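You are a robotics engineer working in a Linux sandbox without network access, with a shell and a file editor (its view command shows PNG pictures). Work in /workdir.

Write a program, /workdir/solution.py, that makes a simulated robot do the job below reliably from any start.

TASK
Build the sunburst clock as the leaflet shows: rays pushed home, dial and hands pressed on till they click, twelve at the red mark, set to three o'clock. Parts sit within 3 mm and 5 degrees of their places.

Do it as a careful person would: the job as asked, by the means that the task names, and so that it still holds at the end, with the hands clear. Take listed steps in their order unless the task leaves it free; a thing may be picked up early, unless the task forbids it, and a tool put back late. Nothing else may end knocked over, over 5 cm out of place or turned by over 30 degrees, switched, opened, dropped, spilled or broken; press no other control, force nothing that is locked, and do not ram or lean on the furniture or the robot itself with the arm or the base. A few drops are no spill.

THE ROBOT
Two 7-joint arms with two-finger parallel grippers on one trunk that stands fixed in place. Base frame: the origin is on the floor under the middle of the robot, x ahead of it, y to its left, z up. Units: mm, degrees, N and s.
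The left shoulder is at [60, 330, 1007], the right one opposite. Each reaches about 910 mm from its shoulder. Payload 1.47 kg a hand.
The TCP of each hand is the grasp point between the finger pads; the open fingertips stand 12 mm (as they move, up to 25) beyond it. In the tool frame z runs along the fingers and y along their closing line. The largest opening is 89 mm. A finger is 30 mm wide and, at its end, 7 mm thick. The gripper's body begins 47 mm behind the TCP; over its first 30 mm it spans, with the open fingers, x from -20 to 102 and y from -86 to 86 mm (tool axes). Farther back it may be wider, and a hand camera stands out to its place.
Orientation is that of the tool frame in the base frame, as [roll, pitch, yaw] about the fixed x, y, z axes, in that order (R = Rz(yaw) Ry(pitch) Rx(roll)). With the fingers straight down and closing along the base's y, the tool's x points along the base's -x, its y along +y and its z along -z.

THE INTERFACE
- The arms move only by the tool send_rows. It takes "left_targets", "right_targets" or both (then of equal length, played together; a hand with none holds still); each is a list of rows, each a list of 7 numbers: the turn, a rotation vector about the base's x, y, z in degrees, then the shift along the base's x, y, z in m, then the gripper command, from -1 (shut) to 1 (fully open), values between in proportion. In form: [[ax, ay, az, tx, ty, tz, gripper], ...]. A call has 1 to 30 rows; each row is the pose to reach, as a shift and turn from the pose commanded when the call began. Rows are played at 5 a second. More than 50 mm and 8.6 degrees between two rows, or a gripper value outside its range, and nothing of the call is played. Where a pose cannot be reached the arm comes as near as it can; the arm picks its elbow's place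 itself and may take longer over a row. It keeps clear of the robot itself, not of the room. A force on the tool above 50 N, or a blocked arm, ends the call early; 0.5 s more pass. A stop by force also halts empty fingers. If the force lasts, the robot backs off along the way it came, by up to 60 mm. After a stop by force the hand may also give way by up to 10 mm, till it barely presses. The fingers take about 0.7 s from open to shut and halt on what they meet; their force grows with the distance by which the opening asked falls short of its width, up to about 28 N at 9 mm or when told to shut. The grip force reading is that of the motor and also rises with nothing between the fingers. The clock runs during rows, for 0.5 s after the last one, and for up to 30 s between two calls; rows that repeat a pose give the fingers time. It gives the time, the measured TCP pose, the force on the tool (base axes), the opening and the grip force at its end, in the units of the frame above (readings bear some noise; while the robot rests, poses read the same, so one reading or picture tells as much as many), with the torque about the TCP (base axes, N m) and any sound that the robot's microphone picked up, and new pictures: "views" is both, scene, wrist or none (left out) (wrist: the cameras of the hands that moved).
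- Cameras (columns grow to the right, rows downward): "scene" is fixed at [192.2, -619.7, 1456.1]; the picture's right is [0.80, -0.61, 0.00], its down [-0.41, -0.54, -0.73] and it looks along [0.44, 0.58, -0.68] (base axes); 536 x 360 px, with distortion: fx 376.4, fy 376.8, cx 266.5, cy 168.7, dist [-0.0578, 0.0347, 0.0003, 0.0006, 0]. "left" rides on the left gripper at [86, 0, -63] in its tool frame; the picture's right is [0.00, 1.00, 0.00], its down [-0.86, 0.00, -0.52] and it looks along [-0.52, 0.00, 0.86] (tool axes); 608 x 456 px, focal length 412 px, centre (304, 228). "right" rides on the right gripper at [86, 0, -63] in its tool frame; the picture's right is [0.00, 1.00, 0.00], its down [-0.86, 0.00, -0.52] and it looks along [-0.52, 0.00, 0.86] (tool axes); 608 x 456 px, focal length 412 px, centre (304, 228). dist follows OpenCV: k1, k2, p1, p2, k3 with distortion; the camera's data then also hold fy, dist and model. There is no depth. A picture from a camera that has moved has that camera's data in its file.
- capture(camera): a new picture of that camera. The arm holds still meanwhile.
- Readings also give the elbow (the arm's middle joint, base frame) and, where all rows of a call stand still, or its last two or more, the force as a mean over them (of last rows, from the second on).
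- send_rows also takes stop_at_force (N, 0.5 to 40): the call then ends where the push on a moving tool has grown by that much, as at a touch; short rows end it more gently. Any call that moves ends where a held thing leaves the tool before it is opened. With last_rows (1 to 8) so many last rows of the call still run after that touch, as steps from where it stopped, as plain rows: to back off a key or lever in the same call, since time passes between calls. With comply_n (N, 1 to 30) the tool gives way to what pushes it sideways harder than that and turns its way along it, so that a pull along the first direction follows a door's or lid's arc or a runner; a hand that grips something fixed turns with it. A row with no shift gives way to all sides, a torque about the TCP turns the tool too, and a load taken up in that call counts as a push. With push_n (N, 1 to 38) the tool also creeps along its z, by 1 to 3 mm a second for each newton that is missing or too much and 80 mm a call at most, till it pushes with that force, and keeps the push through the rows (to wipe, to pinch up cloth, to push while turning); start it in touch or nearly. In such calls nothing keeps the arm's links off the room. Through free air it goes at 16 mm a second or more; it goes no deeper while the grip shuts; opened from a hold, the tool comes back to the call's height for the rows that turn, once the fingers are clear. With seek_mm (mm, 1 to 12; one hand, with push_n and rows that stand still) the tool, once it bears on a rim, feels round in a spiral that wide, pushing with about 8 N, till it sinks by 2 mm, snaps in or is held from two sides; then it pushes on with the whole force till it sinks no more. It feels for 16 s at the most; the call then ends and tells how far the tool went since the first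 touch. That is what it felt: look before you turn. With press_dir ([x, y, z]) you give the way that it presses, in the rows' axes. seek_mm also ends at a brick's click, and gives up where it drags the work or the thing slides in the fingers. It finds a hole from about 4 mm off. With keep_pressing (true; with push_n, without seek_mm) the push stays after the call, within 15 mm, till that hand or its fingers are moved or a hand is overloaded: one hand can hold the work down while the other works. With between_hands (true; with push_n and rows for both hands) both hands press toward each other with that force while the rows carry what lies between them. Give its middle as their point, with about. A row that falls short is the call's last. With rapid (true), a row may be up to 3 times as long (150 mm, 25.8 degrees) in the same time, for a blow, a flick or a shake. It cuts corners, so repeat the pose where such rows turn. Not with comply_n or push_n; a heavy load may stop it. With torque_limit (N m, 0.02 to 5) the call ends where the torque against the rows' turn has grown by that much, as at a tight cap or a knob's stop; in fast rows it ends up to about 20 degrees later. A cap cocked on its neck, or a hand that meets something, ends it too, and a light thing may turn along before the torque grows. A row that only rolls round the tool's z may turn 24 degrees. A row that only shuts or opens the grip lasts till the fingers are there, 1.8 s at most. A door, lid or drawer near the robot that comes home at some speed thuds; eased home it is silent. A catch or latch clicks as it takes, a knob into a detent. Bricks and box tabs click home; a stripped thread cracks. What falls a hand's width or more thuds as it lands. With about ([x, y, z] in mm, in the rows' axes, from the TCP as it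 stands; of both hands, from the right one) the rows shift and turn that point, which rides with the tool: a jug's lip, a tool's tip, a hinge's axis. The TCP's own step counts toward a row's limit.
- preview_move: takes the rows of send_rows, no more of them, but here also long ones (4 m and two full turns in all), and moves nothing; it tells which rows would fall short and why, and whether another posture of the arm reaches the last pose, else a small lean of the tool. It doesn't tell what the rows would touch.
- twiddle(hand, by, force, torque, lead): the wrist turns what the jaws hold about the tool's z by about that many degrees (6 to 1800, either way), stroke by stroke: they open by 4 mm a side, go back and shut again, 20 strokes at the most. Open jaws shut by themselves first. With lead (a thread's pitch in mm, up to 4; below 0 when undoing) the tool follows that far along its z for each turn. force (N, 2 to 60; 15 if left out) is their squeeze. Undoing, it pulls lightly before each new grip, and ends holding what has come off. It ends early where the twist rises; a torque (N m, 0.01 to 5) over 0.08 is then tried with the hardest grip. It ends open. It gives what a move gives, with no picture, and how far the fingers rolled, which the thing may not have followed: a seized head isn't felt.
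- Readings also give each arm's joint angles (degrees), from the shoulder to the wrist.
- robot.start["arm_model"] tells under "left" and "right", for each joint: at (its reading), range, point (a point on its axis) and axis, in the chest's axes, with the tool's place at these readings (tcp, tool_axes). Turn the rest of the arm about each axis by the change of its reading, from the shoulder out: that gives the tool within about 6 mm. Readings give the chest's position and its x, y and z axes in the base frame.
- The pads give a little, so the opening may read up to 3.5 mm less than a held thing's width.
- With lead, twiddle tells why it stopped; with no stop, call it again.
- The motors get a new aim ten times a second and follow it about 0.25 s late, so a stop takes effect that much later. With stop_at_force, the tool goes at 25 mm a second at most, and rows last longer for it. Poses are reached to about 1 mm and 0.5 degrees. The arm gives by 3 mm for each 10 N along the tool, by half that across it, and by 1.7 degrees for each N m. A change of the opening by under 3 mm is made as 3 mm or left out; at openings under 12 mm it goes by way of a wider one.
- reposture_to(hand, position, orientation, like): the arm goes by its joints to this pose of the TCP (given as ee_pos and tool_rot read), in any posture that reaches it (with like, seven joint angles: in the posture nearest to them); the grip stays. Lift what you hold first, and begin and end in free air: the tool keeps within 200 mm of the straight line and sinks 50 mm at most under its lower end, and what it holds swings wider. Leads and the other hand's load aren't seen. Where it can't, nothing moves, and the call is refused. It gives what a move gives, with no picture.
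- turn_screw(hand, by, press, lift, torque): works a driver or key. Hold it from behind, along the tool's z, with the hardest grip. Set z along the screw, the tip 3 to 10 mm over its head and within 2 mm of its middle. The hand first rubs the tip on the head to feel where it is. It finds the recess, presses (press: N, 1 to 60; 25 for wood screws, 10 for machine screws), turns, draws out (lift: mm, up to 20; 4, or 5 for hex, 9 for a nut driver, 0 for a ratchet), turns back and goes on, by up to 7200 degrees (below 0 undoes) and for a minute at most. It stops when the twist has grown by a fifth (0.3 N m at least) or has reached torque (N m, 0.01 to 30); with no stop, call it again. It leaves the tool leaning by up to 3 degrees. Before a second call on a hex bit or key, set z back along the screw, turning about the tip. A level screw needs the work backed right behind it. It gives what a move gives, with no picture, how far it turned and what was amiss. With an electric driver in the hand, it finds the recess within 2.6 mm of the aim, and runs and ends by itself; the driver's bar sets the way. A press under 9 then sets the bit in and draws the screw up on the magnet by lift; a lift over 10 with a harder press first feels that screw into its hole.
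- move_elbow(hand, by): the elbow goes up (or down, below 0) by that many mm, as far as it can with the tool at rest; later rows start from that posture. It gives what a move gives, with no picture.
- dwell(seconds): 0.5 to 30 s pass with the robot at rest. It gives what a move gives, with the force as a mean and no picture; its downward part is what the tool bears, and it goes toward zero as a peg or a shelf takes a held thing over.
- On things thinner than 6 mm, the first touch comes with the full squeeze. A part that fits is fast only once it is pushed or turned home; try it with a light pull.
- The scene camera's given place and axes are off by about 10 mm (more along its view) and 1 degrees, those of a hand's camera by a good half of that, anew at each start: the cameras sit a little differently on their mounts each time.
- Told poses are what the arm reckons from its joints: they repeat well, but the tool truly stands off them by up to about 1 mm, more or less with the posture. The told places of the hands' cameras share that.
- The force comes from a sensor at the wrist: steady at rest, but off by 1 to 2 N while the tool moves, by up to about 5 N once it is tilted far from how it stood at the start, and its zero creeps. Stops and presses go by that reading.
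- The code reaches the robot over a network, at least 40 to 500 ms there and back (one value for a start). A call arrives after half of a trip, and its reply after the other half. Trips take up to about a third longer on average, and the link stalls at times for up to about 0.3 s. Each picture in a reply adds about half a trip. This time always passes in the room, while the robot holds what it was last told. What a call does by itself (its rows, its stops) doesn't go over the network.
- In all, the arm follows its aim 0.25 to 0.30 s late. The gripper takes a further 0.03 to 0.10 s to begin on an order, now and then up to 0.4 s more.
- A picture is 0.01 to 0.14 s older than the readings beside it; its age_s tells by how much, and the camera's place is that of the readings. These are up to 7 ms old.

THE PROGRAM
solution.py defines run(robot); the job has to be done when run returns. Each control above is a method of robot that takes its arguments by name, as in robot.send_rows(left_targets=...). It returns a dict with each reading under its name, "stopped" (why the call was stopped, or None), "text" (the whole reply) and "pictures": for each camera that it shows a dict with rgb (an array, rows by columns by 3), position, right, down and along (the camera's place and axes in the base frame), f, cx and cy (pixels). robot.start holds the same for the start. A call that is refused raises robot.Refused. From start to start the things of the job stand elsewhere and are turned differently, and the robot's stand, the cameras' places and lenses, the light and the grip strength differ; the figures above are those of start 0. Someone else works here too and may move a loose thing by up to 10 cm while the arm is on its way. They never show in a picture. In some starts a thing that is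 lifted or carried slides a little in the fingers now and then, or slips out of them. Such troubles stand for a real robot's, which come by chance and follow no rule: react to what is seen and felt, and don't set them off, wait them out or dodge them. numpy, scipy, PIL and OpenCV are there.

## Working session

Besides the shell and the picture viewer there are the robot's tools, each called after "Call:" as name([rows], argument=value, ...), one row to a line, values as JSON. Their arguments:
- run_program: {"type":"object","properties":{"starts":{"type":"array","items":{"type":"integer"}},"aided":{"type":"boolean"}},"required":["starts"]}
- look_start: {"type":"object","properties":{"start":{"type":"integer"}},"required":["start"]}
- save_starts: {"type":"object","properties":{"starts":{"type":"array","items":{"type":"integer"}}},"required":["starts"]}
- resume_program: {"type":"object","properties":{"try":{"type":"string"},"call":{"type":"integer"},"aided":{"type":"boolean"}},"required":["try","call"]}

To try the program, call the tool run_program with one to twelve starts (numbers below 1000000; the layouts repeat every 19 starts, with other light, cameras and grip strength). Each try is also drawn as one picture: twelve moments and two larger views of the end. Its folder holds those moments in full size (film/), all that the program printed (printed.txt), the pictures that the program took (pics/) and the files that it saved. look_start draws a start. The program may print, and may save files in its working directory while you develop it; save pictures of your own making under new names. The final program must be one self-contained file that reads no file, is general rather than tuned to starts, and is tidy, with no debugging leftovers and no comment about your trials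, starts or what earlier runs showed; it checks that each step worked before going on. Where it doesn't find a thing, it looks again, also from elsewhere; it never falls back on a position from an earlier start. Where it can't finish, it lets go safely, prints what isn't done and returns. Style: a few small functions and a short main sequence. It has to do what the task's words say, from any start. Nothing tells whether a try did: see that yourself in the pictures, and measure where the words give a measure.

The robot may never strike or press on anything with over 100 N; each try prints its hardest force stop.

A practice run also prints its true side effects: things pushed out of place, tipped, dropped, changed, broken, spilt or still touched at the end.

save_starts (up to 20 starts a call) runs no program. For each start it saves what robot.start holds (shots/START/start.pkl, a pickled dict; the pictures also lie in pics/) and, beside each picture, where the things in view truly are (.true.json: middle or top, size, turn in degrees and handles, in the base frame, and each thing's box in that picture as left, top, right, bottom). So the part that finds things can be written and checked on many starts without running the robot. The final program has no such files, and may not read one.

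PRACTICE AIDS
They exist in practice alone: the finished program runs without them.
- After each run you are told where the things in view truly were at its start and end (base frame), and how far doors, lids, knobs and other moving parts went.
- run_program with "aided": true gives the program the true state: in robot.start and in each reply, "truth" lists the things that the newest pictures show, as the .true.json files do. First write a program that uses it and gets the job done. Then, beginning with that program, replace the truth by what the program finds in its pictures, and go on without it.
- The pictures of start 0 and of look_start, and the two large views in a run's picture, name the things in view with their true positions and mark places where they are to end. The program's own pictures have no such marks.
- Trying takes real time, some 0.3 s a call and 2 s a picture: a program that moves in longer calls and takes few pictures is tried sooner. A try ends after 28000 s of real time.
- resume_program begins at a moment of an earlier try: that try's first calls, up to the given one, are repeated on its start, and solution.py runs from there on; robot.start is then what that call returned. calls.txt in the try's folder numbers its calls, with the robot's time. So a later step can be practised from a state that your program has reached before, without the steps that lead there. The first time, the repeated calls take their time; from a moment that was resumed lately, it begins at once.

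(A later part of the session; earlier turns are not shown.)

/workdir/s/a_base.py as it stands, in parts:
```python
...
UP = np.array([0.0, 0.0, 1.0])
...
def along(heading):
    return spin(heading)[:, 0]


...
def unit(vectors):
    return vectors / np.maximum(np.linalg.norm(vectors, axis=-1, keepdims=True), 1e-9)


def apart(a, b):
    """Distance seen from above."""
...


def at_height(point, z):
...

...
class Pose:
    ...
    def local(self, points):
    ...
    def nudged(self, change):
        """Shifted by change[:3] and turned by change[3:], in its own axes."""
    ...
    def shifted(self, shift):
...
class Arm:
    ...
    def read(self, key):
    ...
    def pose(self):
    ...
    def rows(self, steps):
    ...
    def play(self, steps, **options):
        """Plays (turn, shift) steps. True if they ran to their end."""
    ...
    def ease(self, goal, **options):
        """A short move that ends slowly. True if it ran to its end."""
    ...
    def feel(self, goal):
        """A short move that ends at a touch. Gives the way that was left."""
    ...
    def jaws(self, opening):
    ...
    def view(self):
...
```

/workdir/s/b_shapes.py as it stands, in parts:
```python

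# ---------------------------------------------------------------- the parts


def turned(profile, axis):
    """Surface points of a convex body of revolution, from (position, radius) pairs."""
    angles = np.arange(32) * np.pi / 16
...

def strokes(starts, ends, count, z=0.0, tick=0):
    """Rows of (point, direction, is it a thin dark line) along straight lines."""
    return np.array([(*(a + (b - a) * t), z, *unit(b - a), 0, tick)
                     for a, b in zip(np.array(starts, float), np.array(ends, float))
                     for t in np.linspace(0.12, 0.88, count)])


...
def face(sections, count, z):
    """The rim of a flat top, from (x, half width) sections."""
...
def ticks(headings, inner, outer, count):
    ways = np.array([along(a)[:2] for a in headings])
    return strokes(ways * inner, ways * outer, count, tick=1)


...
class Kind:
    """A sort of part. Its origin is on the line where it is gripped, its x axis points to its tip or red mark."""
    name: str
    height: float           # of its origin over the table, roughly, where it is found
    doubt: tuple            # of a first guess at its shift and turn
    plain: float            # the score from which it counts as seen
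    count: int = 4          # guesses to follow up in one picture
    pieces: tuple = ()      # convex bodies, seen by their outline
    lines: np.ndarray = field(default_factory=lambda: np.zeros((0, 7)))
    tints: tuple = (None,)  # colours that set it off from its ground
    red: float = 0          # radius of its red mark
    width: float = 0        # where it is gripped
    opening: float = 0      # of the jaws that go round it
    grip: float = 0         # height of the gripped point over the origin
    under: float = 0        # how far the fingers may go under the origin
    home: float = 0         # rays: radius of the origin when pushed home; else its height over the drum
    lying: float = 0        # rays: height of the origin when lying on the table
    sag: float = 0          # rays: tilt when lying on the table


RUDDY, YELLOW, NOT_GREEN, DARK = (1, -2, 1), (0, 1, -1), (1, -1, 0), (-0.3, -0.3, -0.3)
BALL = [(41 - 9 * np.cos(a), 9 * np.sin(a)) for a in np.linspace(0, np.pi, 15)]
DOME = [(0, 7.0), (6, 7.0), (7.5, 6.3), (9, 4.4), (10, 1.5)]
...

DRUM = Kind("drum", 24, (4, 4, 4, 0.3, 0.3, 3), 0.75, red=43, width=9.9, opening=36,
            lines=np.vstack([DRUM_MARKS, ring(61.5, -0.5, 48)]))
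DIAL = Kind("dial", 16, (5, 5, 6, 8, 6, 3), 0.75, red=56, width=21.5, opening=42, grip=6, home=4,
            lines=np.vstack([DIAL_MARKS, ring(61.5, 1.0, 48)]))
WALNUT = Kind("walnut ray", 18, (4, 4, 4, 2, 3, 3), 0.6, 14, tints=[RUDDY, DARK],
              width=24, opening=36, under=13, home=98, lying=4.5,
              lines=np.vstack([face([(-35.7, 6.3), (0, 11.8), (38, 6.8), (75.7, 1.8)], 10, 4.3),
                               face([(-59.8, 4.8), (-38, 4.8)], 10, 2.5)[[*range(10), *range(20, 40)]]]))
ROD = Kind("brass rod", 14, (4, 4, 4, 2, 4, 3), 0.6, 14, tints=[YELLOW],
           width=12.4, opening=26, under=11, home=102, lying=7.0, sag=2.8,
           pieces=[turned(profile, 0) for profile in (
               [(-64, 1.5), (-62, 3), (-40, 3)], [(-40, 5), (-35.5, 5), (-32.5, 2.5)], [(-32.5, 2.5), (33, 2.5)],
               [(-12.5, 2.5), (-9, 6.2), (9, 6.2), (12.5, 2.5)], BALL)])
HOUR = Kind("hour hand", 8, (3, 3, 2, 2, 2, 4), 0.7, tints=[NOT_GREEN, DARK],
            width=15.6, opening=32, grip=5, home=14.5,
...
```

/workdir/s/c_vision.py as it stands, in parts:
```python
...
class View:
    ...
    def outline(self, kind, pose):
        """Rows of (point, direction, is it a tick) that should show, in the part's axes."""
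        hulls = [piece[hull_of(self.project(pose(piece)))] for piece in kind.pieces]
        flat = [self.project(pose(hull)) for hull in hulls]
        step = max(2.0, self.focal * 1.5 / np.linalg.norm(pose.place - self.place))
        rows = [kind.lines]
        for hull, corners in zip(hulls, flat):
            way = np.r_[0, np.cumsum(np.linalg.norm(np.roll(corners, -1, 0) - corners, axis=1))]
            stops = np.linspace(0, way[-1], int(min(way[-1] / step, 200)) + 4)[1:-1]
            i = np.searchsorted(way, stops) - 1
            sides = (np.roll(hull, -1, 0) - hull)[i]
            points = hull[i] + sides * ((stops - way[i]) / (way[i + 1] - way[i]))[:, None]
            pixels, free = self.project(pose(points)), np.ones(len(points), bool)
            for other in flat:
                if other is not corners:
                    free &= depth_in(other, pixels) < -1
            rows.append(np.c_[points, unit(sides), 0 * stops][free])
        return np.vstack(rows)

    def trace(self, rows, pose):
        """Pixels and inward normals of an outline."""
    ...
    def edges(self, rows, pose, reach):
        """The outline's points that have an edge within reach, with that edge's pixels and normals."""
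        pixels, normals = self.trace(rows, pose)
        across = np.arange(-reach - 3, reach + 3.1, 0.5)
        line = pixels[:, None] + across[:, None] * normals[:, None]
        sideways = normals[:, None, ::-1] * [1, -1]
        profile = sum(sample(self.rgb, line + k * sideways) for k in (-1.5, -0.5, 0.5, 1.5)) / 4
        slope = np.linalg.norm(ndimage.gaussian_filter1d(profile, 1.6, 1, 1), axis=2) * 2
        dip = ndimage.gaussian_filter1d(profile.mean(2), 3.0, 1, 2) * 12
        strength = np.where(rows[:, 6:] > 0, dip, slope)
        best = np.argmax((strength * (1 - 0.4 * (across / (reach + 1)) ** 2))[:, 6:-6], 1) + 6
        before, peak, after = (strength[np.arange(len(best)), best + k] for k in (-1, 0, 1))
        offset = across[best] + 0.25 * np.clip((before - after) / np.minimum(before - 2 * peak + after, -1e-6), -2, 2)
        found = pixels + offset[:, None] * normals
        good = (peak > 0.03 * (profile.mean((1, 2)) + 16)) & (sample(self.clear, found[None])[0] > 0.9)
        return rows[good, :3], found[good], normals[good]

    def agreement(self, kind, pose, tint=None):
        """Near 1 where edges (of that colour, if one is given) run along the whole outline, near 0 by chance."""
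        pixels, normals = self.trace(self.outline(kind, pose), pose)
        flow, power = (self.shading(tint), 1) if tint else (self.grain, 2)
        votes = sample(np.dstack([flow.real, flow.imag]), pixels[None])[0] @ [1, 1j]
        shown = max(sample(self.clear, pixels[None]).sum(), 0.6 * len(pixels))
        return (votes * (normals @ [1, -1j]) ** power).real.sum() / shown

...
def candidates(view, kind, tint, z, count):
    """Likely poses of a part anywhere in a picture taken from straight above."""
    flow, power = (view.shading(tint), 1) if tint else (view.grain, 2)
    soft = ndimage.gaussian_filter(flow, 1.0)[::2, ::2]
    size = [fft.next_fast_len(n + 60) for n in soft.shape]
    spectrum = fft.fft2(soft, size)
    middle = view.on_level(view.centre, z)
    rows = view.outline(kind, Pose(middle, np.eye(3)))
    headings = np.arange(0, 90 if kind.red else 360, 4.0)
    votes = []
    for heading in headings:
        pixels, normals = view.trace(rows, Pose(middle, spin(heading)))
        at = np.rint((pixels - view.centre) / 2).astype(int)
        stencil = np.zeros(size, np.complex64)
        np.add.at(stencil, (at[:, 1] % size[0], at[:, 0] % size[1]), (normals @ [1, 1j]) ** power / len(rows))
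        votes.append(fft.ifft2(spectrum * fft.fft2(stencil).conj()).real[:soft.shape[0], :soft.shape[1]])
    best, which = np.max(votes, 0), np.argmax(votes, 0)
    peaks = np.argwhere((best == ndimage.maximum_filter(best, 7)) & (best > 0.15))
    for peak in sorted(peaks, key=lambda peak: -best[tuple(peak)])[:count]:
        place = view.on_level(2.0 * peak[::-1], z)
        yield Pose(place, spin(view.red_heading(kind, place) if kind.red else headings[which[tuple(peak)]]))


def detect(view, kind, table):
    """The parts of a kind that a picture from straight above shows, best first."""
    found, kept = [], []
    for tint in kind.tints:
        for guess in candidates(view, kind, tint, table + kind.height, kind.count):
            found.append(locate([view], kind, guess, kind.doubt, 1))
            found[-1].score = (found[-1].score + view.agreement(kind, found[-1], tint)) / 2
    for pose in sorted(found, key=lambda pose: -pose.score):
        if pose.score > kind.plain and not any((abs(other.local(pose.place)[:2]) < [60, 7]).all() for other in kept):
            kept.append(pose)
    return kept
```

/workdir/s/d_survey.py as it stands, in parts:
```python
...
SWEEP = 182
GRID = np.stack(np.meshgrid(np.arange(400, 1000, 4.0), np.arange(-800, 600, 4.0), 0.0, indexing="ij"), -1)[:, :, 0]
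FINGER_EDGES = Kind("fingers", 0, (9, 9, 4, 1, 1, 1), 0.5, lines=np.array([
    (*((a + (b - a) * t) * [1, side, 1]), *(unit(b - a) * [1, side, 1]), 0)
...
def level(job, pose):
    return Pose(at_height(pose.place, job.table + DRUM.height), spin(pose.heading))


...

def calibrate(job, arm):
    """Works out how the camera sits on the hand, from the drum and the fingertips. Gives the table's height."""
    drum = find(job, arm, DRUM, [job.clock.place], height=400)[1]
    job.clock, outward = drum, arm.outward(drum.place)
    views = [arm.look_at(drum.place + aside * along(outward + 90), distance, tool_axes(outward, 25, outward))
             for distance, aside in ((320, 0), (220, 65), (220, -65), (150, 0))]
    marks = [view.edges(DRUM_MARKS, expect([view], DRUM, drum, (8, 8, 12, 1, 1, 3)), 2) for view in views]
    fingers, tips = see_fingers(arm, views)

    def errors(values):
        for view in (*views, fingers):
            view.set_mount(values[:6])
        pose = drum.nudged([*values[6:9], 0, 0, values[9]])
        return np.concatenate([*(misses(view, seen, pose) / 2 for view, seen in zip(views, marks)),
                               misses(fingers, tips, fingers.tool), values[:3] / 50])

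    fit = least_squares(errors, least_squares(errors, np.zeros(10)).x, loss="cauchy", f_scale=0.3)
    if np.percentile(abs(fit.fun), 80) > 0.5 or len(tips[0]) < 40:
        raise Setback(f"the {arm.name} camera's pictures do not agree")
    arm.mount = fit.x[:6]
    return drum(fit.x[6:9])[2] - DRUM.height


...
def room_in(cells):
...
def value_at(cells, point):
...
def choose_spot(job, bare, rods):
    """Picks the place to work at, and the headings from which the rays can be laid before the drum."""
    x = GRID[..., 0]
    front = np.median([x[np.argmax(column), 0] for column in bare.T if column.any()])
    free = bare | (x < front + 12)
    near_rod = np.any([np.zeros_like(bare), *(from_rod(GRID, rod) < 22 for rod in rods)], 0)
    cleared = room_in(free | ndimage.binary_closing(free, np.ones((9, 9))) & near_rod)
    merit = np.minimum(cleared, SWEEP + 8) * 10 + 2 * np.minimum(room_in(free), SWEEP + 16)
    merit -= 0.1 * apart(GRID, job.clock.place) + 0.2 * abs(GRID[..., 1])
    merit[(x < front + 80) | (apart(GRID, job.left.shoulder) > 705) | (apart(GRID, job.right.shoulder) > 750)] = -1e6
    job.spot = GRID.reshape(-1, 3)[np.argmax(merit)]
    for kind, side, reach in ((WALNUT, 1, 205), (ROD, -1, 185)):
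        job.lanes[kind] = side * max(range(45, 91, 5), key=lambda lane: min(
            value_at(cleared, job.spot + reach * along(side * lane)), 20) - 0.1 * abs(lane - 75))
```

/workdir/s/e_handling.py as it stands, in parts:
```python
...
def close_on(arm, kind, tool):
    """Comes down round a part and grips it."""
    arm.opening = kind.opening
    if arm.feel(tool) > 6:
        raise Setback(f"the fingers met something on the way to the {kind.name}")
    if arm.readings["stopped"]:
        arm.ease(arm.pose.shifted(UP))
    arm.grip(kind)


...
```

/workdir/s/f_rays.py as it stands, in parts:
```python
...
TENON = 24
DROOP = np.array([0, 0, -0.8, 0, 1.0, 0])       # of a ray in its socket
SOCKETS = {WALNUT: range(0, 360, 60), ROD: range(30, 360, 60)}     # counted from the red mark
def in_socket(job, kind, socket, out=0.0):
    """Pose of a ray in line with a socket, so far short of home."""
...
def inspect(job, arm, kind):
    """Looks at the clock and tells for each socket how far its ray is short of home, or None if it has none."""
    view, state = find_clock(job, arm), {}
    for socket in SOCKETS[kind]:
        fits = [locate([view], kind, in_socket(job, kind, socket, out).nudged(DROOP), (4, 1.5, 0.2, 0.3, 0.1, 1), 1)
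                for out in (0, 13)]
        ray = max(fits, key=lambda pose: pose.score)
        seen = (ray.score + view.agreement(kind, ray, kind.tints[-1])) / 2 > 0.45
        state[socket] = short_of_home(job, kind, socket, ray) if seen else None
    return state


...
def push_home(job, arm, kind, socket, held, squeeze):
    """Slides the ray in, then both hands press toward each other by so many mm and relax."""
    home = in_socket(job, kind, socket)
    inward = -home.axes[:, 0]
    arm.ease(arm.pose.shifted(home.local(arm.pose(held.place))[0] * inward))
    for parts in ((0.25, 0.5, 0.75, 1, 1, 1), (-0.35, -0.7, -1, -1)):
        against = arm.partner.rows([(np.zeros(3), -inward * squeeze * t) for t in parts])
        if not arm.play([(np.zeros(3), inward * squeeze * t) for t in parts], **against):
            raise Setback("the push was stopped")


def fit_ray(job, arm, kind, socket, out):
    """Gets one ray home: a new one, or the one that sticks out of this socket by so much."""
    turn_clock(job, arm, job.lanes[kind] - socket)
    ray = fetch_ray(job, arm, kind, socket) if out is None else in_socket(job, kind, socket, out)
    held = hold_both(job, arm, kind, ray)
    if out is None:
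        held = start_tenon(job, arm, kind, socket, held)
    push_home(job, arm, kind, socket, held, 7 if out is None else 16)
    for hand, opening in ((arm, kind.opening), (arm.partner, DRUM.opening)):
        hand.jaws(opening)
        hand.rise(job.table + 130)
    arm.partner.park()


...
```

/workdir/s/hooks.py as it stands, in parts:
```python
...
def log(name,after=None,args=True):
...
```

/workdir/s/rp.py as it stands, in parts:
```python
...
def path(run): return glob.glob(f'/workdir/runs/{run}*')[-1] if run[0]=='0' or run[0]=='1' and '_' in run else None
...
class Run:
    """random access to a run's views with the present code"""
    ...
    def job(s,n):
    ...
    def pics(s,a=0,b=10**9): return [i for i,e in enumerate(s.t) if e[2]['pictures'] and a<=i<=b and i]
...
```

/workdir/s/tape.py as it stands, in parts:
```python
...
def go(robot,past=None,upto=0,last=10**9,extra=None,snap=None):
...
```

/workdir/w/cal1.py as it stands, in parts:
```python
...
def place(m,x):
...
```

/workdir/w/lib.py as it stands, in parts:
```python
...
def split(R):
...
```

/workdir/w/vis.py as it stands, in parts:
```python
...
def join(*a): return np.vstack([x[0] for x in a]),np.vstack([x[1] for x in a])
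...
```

View /workdir/w/a.png

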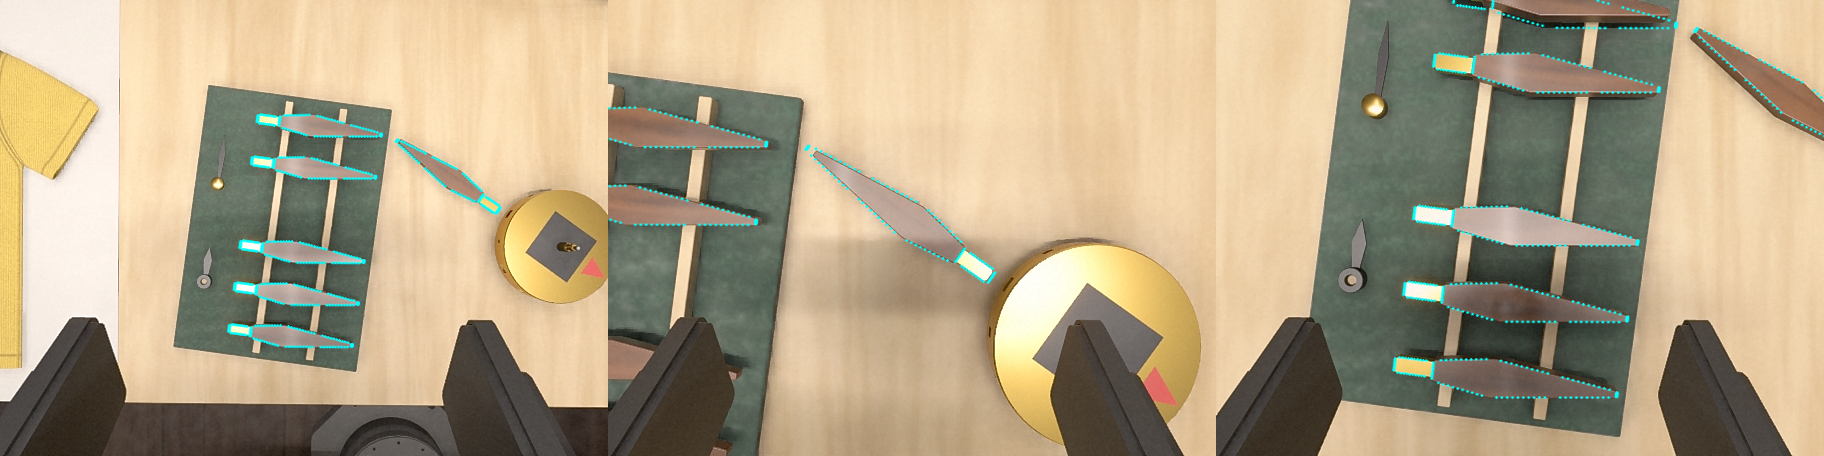

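```bash
cd /workdir/s && cat > t6.py <<'E'
from rp import *
R=Run('020_start1')
last=None
for n,e in enumerate(R.t[:400]):
    T=e[2].get('truth')
    if not T or not n: continue
    d=[t for t in T if t['name']=='clock drum']
    if not d: continue
    d=d[0]; c=np.array(d['centre']); row={}
    for t in T:
        if t['name']=='walnut ray' and np.hypot(*(t['centre']-c)[:2])<125:
            row[int(round((t['yaw']-d['yaw']-90)/60))%6*60]=(t['centre'][2],t['tilt'],t['foot_top_z'][0])
    key=(sorted(row.items()),d['tilt'],d['centre'][2])
    if key!=last: print(n,e[2]['clock'],'drum',d['centre'][2],d['tilt'],' '.join(f'{k}:{z:.0f}/{t}/{f:.0f}' for k,(z,t,f) in sorted(row.items())))
    last=key
E
python3 t6.py; grep "push " ../runs/020_start1/log.txt | cut -c1-130
```

```text
1 3.2 drum 756.0 0 
86 181.2 drum 756.0 0 120:742/0/737
88 184.7 drum 756.0 0 120:741/0/737
89 186.6 drum 756.0 0 120:742/0/737
90 188.1 drum 756.0 0 120:741/0/736
91 189.2 drum 756.0 0 120:740/2/733
139 286.5 drum 756.0 0 60:740/0/735 120:740/2/733
141 290.1 drum 756.0 0 60:740/1/735 120:740/2/733
142 292.1 drum 756.0 0 60:741/1/735 120:740/2/733
143 293.6 drum 756.0 0 60:740/1/734 120:740/2/733
144 294.7 drum 756.0 0 60:739/3/731 120:740/2/733
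156 321.2 drum 756.0 0 60:738/3/731 120:740/2/733
157 322.4 drum 756.0 0 60:739/3/731 120:740/2/733
178 370.1 drum 756.0 0 60:738/3/731 120:740/2/733
194 395.3 drum 756.0 0 0:741/0/736 60:738/3/731 120:740/2/733
197 400.9 drum 756.0 0 0:741/0/737 60:738/3/731 120:740/2/733
198 402.4 drum 756.0 0 0:741/1/736 60:738/3/731 120:740/2/733
199 403.5 drum 756.0 0 0:739/2/732 60:738/3/731 120:740/2/733
233 477.8 drum 756.0 0 0:739/2/732 60:739/3/731 120:740/2/733
248 499.9 drum 756.0 0 0:739/2/732 60:739/3/731 120:740/2/733 300:741/1/735
251 505.3 drum 756.0 0 0:739/2/732 60:738/3/731 120:740/2/733 300:741/1/737
252 506.8 drum 756.0 0 0:739/2/732 60:738/3/731 120:740/2/733 300:741/1/736
253 508.0 drum 756.0 0 0:739/2/732 60:738/3/731 120:740/2/733 300:740/2/733
302 605.1 drum 756.0 0 0:739/2/732 60:738/3/731 120:740/2/733 240:741/0/736 300:740/2/733
304 608.8 drum 756.0 0 0:739/2/732 60:738/3/731 120:740/2/733 240:741/0/737 300:740/2/733
305 610.7 drum 756.0 0 0:739/2/732 60:738/3/731 120:740/2/733 240:742/0/737 300:740/2/733
306 612.2 drum 756.0 0 0:739/2/732 60:738/3/731 120:740/2/733 240:741/0/736 300:740/2/733
307 613.3 drum 756.0 0 0:739/2/732 60:738/3/731 120:740/2/733 240:738/3/731 300:740/2/733
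319 640.8 drum 756.0 0 0:739/2/732 60:739/3/731 120:740/2/733 240:738/3/731 300:740/2/733
320 642.2 drum 756.0 0 0:739/2/732 60:738/3/731 120:740/2/733 240:738/3/731 300:740/2/733
357 714.5 drum 756.0 0 0:739/2/732 60:738/3/731 120:740/2/733 180:742/0/737 240:738/3/731 300:740/2/733
360 719.9 drum 756.0 0 0:739/2/732 60:738/3/731 120:740/2/733 180:742/1/736 240:738/3/731 300:740/2/733
361 721.4 drum 756.0 0 0:739/2/732 60:738/3/731 120:740/2/733 180:741/0/737 240:738/3/731 300:740/2/733
362 722.5 drum 756.0 0 0:739/2/732 60:738/3/731 120:740/2/733 180:739/3/731 240:738/3/731 300:740/2/733
    89 push [ 5.4  6.  -0.5] [677.5 -14.  763.8] | other [-6.9 -6.4  3.4] [ 618.6 -100.8  785. ]
    90 push [ 0.4  0.2 -0.3] [677.2 -14.4 763.3] | other [ 0.4 -0.4  0.1] [ 617.4 -101.5  784.8]
    142 push [ 6.   7.  -0.6] [677.5 -12.9 763.5] | other [-7.4 -7.6  3.5] [619.  -99.5 785.6]
    143 push [ 0.3  0.6 -0.2] [677.  -13.7 762.6] | other [ 0.7 -1.1  0. ] [ 617.3 -100.2  785.4]
    197 push [ 6.7  6.1 -1. ] [675.3 -11.7 762.9] | other [-8.1 -7.1  3.4] [618.  -99.3 785.5]
    198 push [ 0.5  1.  -0.2] [674.8 -13.2 762.6] | other [ 0.9 -1.  -0.2] [ 616.2 -100.6  785.5]
    251 push [ 5.6  5.6 -0.7] [677.7 -13.  763.4] | other [-6.9 -7.2  2.9] [619.7 -99.9 785.6]
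    252 push [ 0.2  0.8 -0.1] [676.9 -13.9 763.2] | other [ 1.1 -0.3 -0.5] [ 617.7 -101.   785.4]
    305 push [ 6.1  5.4 -0.5] [677.4 -13.6 762.9] | other [-7.3 -6.9  3.2] [ 618.5 -100.7  785.8]
    306 push [-0.1  1.3  0.2] [677.  -14.5 762.9] | other [ 1.7 -0.3 -0.4] [ 616.9 -101.6  785.8]
    360 push [ 7.3  5.3 -0.2] [676.9 -13.3 764.4] | other [-8.2 -6.4  3.2] [ 619.1 -100.   785.7]
    361 push [-0.1  0.7  0.2] [676.2 -14.6 764.2] | other [ 1.2  0.9 -0.1] [ 617.4 -101.   785.6]
    549 push [ 3.7 -8.2 -1.2] [ 646.2 -194.9  762.6] | other [-4.7  9.8  4. ] [620.5 -90.9 785.6]
    550 push [ 0.7 -0.3 -0.6] [ 645.9 -194.1  762.2] | other [1.2 0.  1.1] [618.7 -89.3 785.5]
```

```bash
cd /workdir && for d in runs/00[3-9]* runs/01[0-3]*; do echo "== $d $(wc -l < $d/printed.txt) lines"; done; grep -n -i "push\|pull" runs/00[3-9]*/printed.txt | cut -c1-210 | head -30
```

```text
== runs/003_start0 24 lines
== runs/004_start0 12 lines
== runs/005_start0 64 lines
== runs/006_start0 23 lines
== runs/007_start0 44 lines
== runs/008_start0 36 lines
== runs/009_start0 26 lines
== runs/010_start0 16 lines
== runs/011_start0 34 lines
== runs/012_start0 35 lines
== runs/013_start0 98 lines
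runs/009_start0/printed.txt:2:push 1 sep 107.6 [0.1, 0.1, -0.1] R [-0.8, -1.3, -0.1] []
runs/009_start0/printed.txt:4:  pull sep 110.8 [-0.6, 0.0, -0.1] R [0.4, 0.8, 0.0] []
runs/009_start0/printed.txt:5:  pull sep 113.5 [-0.3, 0.1, -0.2] R [0.6, 0.5, 0.0] []
runs/009_start0/printed.txt:6:  pull sep 117.1 [-0.3, 0.1, -0.2] R [0.7, 0.8, 0.1] []
runs/009_start0/printed.txt:7:push 5 sep 107.4 [0.6, 3.1, 0.1] R [-1.9, -3.7, 1.2] []
runs/009_start0/printed.txt:9:  pull sep 110.3 [0.0, -0.1, -0.2] R [-0.5, 0.7, 0.2] []
runs/009_start0/printed.txt:10:  pull sep 114.0 [0.4, 0.0, -0.3] R [-1.2, 0.7, 0.4] []
runs/009_start0/printed.txt:11:  pull sep 116.8 [0.0, -0.1, -0.1] R [0.2, 0.2, 0.2] []
runs/009_start0/printed.txt:12:push 10 sep 107.3 [1.3, 5.3, -0.3] R [-3.0, -6.4, 2.5] []
runs/009_start0/printed.txt:14:  pull sep 110.9 [0.0, -0.3, -1.4] R [-0.1, 0.4, 0.2] []
runs/009_start0/printed.txt:15:  pull sep 113.5 [-0.1, 0.0, -0.3] R [0.1, 0.6, 0.2] []
runs/009_start0/printed.txt:16:  pull sep 117.5 [0.4, -0.1, -0.1] R [-1.1, 0.9, 0.2] []
runs/009_start0/printed.txt:17:push 16 sep 106.8 [2.1, 7.7, 0.5] R [-2.8, -8.3, 2.5] []
runs/009_start0/printed.txt:19:  pull sep 112.0 [-0.7, -0.1, -0.1] R [0.2, -0.3, 0.3] []
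runs/009_start0/printed.txt:20:  pull sep 113.3 [-1.4, -0.1, -0.2] R [1.8, 1.1, -0.1] []
runs/009_start0/printed.txt:21:  pull sep 118.1 [0.1, 0.1, -0.2] R [-0.4, 1.1, 0.3] []
runs/009_start0/printed.txt:22:push 24 sep 105.8 [1.6, 11.2, 0.9] R [-2.9, -11.7, 2.3] []
runs/009_start0/printed.txt:24:  pull sep 111.6 [-1.6, -0.2, -1.0] R [1.8, 0.2, 0.0] []
runs/009_start0/printed.txt:25:  pull sep 114.2 [0.6, -0.3, -0.6] R [-1.0, 0.3, 0.0] []
runs/009_start0/printed.txt:26:  pull sep 117.1 [1.0, -0.2, -0.4] R [-1.3, -0.1, 0.0] []
```

```bash
cd /workdir && cat > solution.py <<'E'
import sys
sys.path.insert(0,'/workdir/s')
import tape
X='''
def push_home(job, arm, kind, socket, held, squeeze):
    home = in_socket(job, kind, socket); inward = -home.axes[:, 0]
    arm.ease(arm.pose.shifted(home.local(arm.pose(held.place))[0] * inward))
    def both(d,n=5):
        parts=[*np.linspace(0,1,n+1)[1:],1,1]
        arm.play([(np.zeros(3), inward*d*t) for t in parts], **arm.partner.rows([(np.zeros(3), -inward*d*t) for t in parts]))
        print('  d',d,'sep',round(float((arm.tcp-arm.partner.tcp)@-inward),1),[(t['name'][:6],t['centre'],t['tilt']) for t in T.reply['truth'] if apart(t['centre'],job.clock.place)<120])
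    for d in (7,7,7,7,-28,-2,-2,4): both(d)
    arm.jaws(36); both(0)
    raise SystemExit
'''
def run(robot):
    try: tape.go(robot,'/workdir/runs/020_start1/tape.pkl',87,extra=X,snap='/workdir/runs/020_start1/all.txt')
    except SystemExit: pass
E
```

```text
(no output)
```

Call:
resume_program(try="020_start1", call=87, aided=true)

```text
start 1: the program ran to its end; ended at 217 s after 11 calls; force stops 0; side effects: sun drum is still touched; picture: runs/021_start1/film.png
truly, at the start (base frame, mm): clock drum middle [659.0, -94.0, 756.0], turned -173.0 degrees; walnut ray middle [564.0, 190.0, 752.0], turned -96.0 degrees; brass rod middle [538.0, -425.0, 750.0], turned -91.0 degrees; walnut ray middle [610.0, 185.0, 752.0], turned -96.0 degrees; brass rod middle [573.0, -425.0, 750.0], turned -91.0 degrees; walnut ray middle [656.0, 180.0, 752.0], turned -96.0 degrees; brass rod middle [608.0, -426.0, 750.0], turned -91.0 degrees; walnut ray middle [701.0, 175.0, 752.0], turned -96.0 degrees; brass rod middle [846.0, -346.0, 737.0], turned -6.0 degrees; walnut ray middle [747.0, 170.0, 752.0], turned -96.0 degrees; brass rod middle [550.0, -562.0, 737.0], turned -5.0 degrees; walnut ray middle [793.0, 165.0, 752.0], turned -96.0 degrees; brass rod middle [713.0, -428.0, 750.0], turned -91.0 degrees; clock dial middle [821.0, -475.0, 754.0], turned 16.0 degrees; short hour hand middle [636.0, 286.0, 742.0], turned -6.0 degrees; long minute hand middle [754.0, 274.0, 743.0], turned -96.0 degrees
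truly, at the end (base frame, mm): clock drum middle [610.0, -110.0, 758.0], turned -158.0 degrees; walnut ray middle [564.0, 190.0, 752.0], turned -96.0 degrees; brass rod middle [538.0, -425.0, 750.0], turned -91.0 degrees; walnut ray middle [610.0, 185.0, 752.0], turned -96.0 degrees; brass rod middle [573.0, -425.0, 750.0], turned -91.0 degrees; walnut ray middle [683.0, -8.0, 738.0], turned 56.0 degrees; brass rod middle [608.0, -426.0, 750.0], turned -91.0 degrees; walnut ray middle [701.0, 175.0, 752.0], turned -96.0 degrees; brass rod middle [846.0, -346.0, 737.0], turned -6.0 degrees; walnut ray middle [747.0, 170.0, 752.0], turned -96.0 degrees; brass rod middle [550.0, -562.0, 737.0], turned -5.0 degrees; walnut ray middle [793.0, 165.0, 752.0], turned -96.0 degrees; brass rod middle [713.0, -428.0, 750.0], turned -91.0 degrees; clock dial middle [821.0, -475.0, 754.0], turned 16.0 degrees; short hour hand middle [636.0, 286.0, 742.0], turned -6.0 degrees; long minute hand middle [754.0, 274.0, 743.0], turned -96.0 degrees
```

```bash
cd /workdir && tail -22 runs/021*/log.txt | cut -c1-200
```

```text
74 start_tenon  left walnut ray 120 <[-0.   0.  22.5] h-0.2 t[ 0.2 -0.2] s0.00>
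    81 see walnut ray <[694.7  10.9 741.2] h54.9 t[ 0. -0.] s0.87> moved [-0.7  0.1  0. ] err [-0.1  0.9  0.2] -0.1
    85 force [ 0.4 -0.2 -0.2] tcp [692.3   8.  763.3] | other [-0.5 -0.3  0.5] [ 616.8 -101.3  785. ]
    87 force [ 0.4 -0.2 -0.4] tcp [687.6  -0.1 764. ] | other [ 0.3 -0.2  0.1] [ 616.8 -101.3  785. ]
    89 push [ 5.5  5.8 -0.6] [677.7 -14.3 763.6] | other [-6.9 -6.5  3.7] [ 618.9 -100.8  784.9]
  d 7 sep 104.6 [('clock ', [623.0, -95.0, 756.0], 0), ('walnut', [683.0, -8.0, 741.0], 0)]
    90 push [ 8.6 12.2 -0.6] [676.9 -12.6 763.6] | other [-10.9 -12.7   5.8] [ 622.  -100.4  784.8]
  d 7 sep 103.4 [('clock ', [625.0, -95.0, 756.0], 0), ('walnut', [682.0, -6.0, 741.0], 0)]
    91 push [ 9.5 18.3  0.5] [674.7 -13.3 763.5] | other [ -9.6 -15.9   4.2] [627.2 -98.2 783.6]
  d 7 sep 96.8 [('clock ', [628.0, -97.0, 756.0], 0), ('walnut', [680.0, -5.0, 741.0], 0)]
    92 push [10.5 17.8 -1.4] [670.8 -18.2 763.1] | other [ -8.9 -18.4   2.7] [632. -95. 783.]
  d 7 sep 85.1 [('clock ', [626.0, -102.0, 757.0], 1), ('walnut', [676.0, -9.0, 741.0], 1)]
    93 push [ 0.6 -0.7  0.5] [677.5 -14.7 763.8] | other [-0.1  0.2 -0.1] [ 616.4 -101.1  785.1]
  d -28 sep 105.8 [('clock ', [611.0, -109.0, 759.0], 1), ('walnut', [683.0, -7.0, 742.0], 1)]
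    94 push [ 0.  -0.1 -0.1] [678.7 -12.  763.3] | other [ 0.2 -0.3  0. ] [ 615.8 -103.8  785.4]
  d -2 sep 111.3 [('clock ', [610.0, -112.0, 759.0], 1), ('walnut', [684.0, -5.0, 741.0], 1)]
    95 push [ 0.1 -0.2 -0.4] [680.4 -10.8 763.9] | other [ 0.3 -0.5  0.1] [ 614.3 -105.   785.5]
  d -2 sep 115.1 [('clock ', [608.0, -113.0, 759.0], 1), ('walnut', [686.0, -4.0, 742.0], 1)]
    96 push [ 0.1 -0.3 -0.5] [678.  -14.9 763.5] | other [ 0.2 -0.4  0. ] [ 616.2 -101.7  785.1]
  d 4 sep 106.6 [('clock ', [610.0, -110.0, 758.0], 1), ('walnut', [683.0, -7.0, 741.0], 1)]
    98 push [ 0.3 -0.1 -0.3] [678.  -14.9 763.5] | other [ 0.2 -0.5  0. ] [ 616.2 -101.7  785.1]
  d 0 sep 106.6 [('clock ', [610.0, -110.0, 758.0], 1), ('walnut', [683.0, -8.0, 738.0], 3)]
```

```bash
cd /workdir/s && python3 - <<'E'
s=open('b_shapes.py').read()
s=s.replace('''    height: float           # of its origin over the table, roughly, where it is found
''','''    looks: list             # (colour that sets it off from its ground, its rough height over the table there)
''').replace('''    tints: tuple = (None,)  # colours that set it off from its ground
''','')
s=s.replace('Kind("drum", 24,','Kind("drum", [(None, DRUM_HEIGHT)],').replace('Kind("dial", 16,','Kind("dial", [(None, 20)],')
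s=s.replace('Kind("walnut ray", 18, (4, 4, 4, 2, 3, 3), 0.6, 14, tints=[RUDDY, DARK],','Kind("walnut ray", [(RUDDY, 20), (DARK, 7)], (4, 4, 6, 2, 3, 3), 0.62, 10,')
s=s.replace('Kind("brass rod", 14, (4, 4, 4, 2, 4, 3), 0.6, 14, tints=[YELLOW],','Kind("brass rod", [(YELLOW, 14)], (4, 4, 6, 2, 4, 3), 0.6, 14,').replace('opening=26','opening=22')
s=s.replace('hand", 8, (3, 3, 2, 2, 2, 4), 0.7, tints=[NOT_GREEN, DARK],','hand", [(NOT_GREEN, 8), (DARK, 0)], (3, 3, 2, 2, 2, 4), 0.7,')
s=s.replace('BALL = [','DRUM_HEIGHT = 24\nBALL = [')
s=s.replace('''face([(-59.8, 4.8), (-38, 4.8)], 10, 2.5)[[*range(10), *range(20, 40)]]]))''','''strokes([(-59.8, 4.8), (-38, -4.8), (-59.8, -4.8)],
                                       [(-38, 4.8), (-59.8, -4.8), (-59.8, 4.8)], 10, 2.5, ANY_COLOUR)]))''')
s=s.replace('''def strokes(starts, ends, count, z=0.0, tick=0):
    """Rows of (point, direction, is it a thin dark line) along straight lines."""
    return np.array([(*(a + (b - a) * t), z, *unit(b - a), 0, tick)''','''def strokes(starts, ends, count, z=0.0, sort=EDGE):
    """Rows of (point, direction, sort of line) along straight lines."""
    return np.array([(*(a + (b - a) * t), z, *unit(b - a), 0, sort)''').replace("count, tick=1)","count, sort=TICK)")
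s=s.replace('''the parts

''','''the parts

EDGE, TICK, ANY_COLOUR = 0, 1, 2    # an edge of the part's colour, a thin dark line, an edge of any colour

''',1)
open('b_shapes.py','w').write(s)
s=open('c_vision.py').read()
s=s.replace("rows[:, 6:] > 0","rows[:, 6:] == TICK").replace("is it a tick","sort of line")
s=s.replace('''        pixels, normals = self.trace(self.outline(kind, pose), pose)
        flow,''','''        rows = self.outline(kind, pose)
        pixels, normals = self.trace(rows[rows[:, 6] == EDGE] if tint else rows, pose)
        flow,''')
s=s.replace('''    headings = np.arange(0, 90 if''','''    rows = rows[rows[:, 6] == EDGE] if tint else rows
    headings = np.arange(0, 90 if''')
s=s.replace('''    for tint in kind.tints:
        for guess in candidates(view, kind, tint, table + kind.height, kind.count):''','''    for tint, height in kind.looks:
        for guess in candidates(view, kind, tint, table + height, kind.count):''')
open('c_vision.py','w').write(s)
s=open('d_survey.py').read()
s=s.replace("DRUM.height","DRUM_HEIGHT").replace('Kind("fingers", 0,','Kind("fingers", [],')
i=s.index("    merit = np.minimum(cleared")
s=s[:i]+'''    merit = np.minimum(cleared, SWEEP + 8) * 10 + 2 * np.minimum(room_in(free), SWEEP + 16)
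    merit -= 0.3 * abs(x - 600) + 0.2 * abs(GRID[..., 1])
    for arm, lane in ((job.left, 60), (job.right, -75)):
        merit -= 20 * np.maximum(apart(GRID + 135 * along(lane), arm.shoulder) - 685, 0)
        merit -= 20 * np.maximum(apart(GRID, arm.shoulder) - (700 if arm is job.left else 750), 0)
    job.spot = GRID.reshape(-1, 3)[np.argmax(merit - 1e6 * (x < front + 80))]
    for arm, kind, reach in ((job.left, WALNUT, 208), (job.right, ROD, 188)):
        def worth(lane):
            room = value_at(cleared, job.spot + reach * along(lane))
            strain = max(apart(job.spot + 135 * along(lane), arm.shoulder) - 695, 0)
            return min(room, 16) - 0.1 * abs(abs(lane) - 75) - strain
        job.lanes[kind] = max(arm.side * np.arange(40, 96, 5), key=worth)
'''
open('d_survey.py','w').write(s)
s=open('f_rays.py').read()
s=s.replace("kind.tints[-1]","kind.looks[-1][0]").replace("[0, 0, -0.8, 0, 1.0, 0]","[0, 0, -1.3, 0, 2.0, 0]").replace("(4, 1.5, 0.2, 0.3, 0.1, 1)","(4, 1.5, 0.3, 0.3, 0.3, 1)")
s=s.replace("(-0.35, -0.7, -1, -1)","(-0.3, -0.6, -0.85, -0.85)").replace("else in_socket(job, kind, socket, out)\n","else in_socket(job, kind, socket, out).nudged(DROOP)\n")
open('f_rays.py','w').write(s)
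s=open('e_handling.py').read()
s=s.replace("if arm.feel(tool) > 6:","if arm.feel(tool) > (10 if kind is ROD else 6):").replace("arm.ease(arm.pose.shifted(UP))","arm.ease(arm.pose.shifted(0.7 * UP))")
open('e_handling.py','w').write(s)
s=open('a_base.py').read()
s=s.replace("< 0.25:\n                return","< 0.45:\n                return")
open('a_base.py','w').write(s)
s=open('tape.py').read()
s+='''
def from_state(run,skip,placed='',clicked=''):
    """code that restores the job from an earlier log and skips the first steps"""
    return f\'''
import re,glob
_txt=open(glob.glob('/workdir/runs/{run}*/log.txt')[-1]).read(); _skip=[{skip}]; _persist=persist
def persist(job,step,rounds):
    if _skip[0]=={skip}:
        for m in re.findall(r'calibrate (\\\\w+) table (\\\\S+) mount (.*)',_txt): getattr(job,m[0]).mount=np.array(eval(m[2])); print('calibrate',m[0],'table',m[1],'mount',m[2])
        job.table=np.mean([float(t) for t in re.findall(r'calibrate \\\\w+ table (\\\\S+)',_txt)])
        m=re.findall(r'choose_spot \\\\[(.*)\\\\] walnut ray:(\\\\S+) brass rod:(\\\\S+)',_txt)[-1]; print('choose_spot [%s] walnut ray:%s brass rod:%s'%m)
        job.spot=np.array(m[0].split(),float); job.lanes={{WALNUT:int(m[1]),ROD:int(m[2])}}
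        d=[p for k,p in map(tpose,T.start.get('truth') or []) if k is DRUM]
        job.clock=Pose(at_height(job.spot,754),d[0].axes if d else np.eye(3)); job.placed={{*[{placed}]}}; job.clicked={{*[{clicked}]}}
    _skip[0]-=1
    return _skip[0]>=0 or _persist(job,step,rounds)
\'''
'''
open('tape.py','w').write(s)
E
cat > t6.py <<'E'
from rp import *
R=Run('020_start4'); globals().update({k:v for k,v in R.G.items() if k[0]!='_'})
for n in R.pics(70,76):
    v=R.view(n); t0=time.time() if 0 else 0; f=detect(v,WALNUT,730); print(n,[(p.place.round().tolist(),round(p.heading),round(float(p.score),2)) for p in f])
R=Run('020_start1'); globals().update({k:v for k,v in R.G.items() if k[0]!='_'})
import types
for n in (150,259,313,368):
    v=R.view(n); job,_=R.job(n); job.clock.place[:2]=620,-96
    arm=types.SimpleNamespace(look_down=lambda *a:v); inspect(job,arm,WALNUT)
E
python3 t6.py | grep -v drum; cat > ../solution.py <<'E'
import sys
sys.path.insert(0,'/workdir/s')
import tape
def run(robot):
    tape.go(robot,extra=tape.from_state('020_start1',2))
E
```

```text
71 [([794.0, 239.0, 750.0], -97, 0.88), ([748.0, 245.0, 751.0], -97, 0.88), ([737.0, 83.0, 748.0], 56, 0.86), ([657.0, 257.0, 752.0], -97, 0.85), ([565.0, 269.0, 750.0], -97, 0.84), ([611.0, 263.0, 751.0], -97, 0.83)]
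73 [([794.0, 240.0, 750.0], -97, 0.86), ([748.0, 246.0, 751.0], -97, 0.81), ([738.0, 78.0, 735.0], 55, 0.74)]
75 [([748.0, 244.0, 752.0], -97, 0.9), ([656.0, 256.0, 751.0], -97, 0.89), ([611.0, 262.0, 751.0], -97, 0.89), ([565.0, 268.0, 751.0], -97, 0.85), ([733.0, 83.0, 747.0], 56, 0.8)]
  150 inspect 0:None 60:-0.7 120:1.4 180:None 240:None 300:None
  259 inspect 0:0.2 60:-0.9 120:1.7 180:None 240:None 300:0.7
  313 inspect 0:None 60:0.7 120:0.9 180:None 240:-0.6 300:0.4
  368 inspect 0:1.4 60:-1.0 120:1.1 180:-0.3 240:-0.3 300:0.2
```

Call:
resume_program(try="020_start1", call=370, aided=true)

```text
start 1: the program ran to its end; ended at 739 s after 0 calls; force stops 0; side effects: none; picture: runs/022_start1/film.png
truly, at the start (base frame, mm): clock drum middle [659.0, -94.0, 756.0], turned -173.0 degrees; walnut ray middle [564.0, 190.0, 752.0], turned -96.0 degrees; brass rod middle [538.0, -425.0, 750.0], turned -91.0 degrees; walnut ray middle [610.0, 185.0, 752.0], turned -96.0 degrees; brass rod middle [573.0, -425.0, 750.0], turned -91.0 degrees; walnut ray middle [656.0, 180.0, 752.0], turned -96.0 degrees; brass rod middle [608.0, -426.0, 750.0], turned -91.0 degrees; walnut ray middle [701.0, 175.0, 752.0], turned -96.0 degrees; brass rod middle [846.0, -346.0, 737.0], turned -6.0 degrees; walnut ray middle [747.0, 170.0, 752.0], turned -96.0 degrees; brass rod middle [550.0, -562.0, 737.0], turned -5.0 degrees; walnut ray middle [793.0, 165.0, 752.0], turned -96.0 degrees; brass rod middle [713.0, -428.0, 750.0], turned -91.0 degrees; clock dial middle [821.0, -475.0, 754.0], turned 16.0 degrees; short hour hand middle [636.0, 286.0, 742.0], turned -6.0 degrees; long minute hand middle [754.0, 274.0, 743.0], turned -96.0 degrees
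truly, at the end (base frame, mm): clock drum middle [621.0, -96.0, 756.0], turned 146.0 degrees; walnut ray middle [515.0, -87.0, 740.0], turned 175.0 degrees; brass rod middle [538.0, -425.0, 750.0], turned -91.0 degrees; walnut ray middle [666.0, -192.0, 738.0], turned -65.0 degrees; brass rod middle [573.0, -425.0, 750.0], turned -91.0 degrees; walnut ray middle [727.0, -105.0, 740.0], turned -6.0 degrees; brass rod middle [608.0, -426.0, 750.0], turned -91.0 degrees; walnut ray middle [560.0, -183.0, 739.0], turned -125.0 degrees; brass rod middle [846.0, -346.0, 737.0], turned -6.0 degrees; walnut ray middle [576.0, 0.0, 738.0], turned 114.0 degrees; brass rod middle [550.0, -562.0, 737.0], turned -5.0 degrees; brass rod middle [713.0, -428.0, 750.0], turned -91.0 degrees; clock dial middle [821.0, -475.0, 754.0], turned 16.0 degrees; rod rest middle [698.0, -434.0, 741.0], turned -91.0 degrees; ray rest middle [681.0, 203.0, 739.0], turned -96.0 degrees; yellow t-shirt middle [725.0, 670.0, 732.0], its own corners (two of the hem, then the upper outer ends) [[520.0, 519.0, 732.0], [520.0, 820.0, 733.0], [826.0, 900.0, 733.0], [826.0, 439.0, 733.0]], the middle of its top edge [905.0, 670.0, 732.0], 100% lying open
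Traceback (most recent call last):
KeyError: 'yaw'
calls 0 cpu 0
```

```bash
cd /workdir; grep "inspect\|Trying\|close_on right brass" runs/022*/log.txt | cut -c1-140 | head -40
```

```text
(no output)
```

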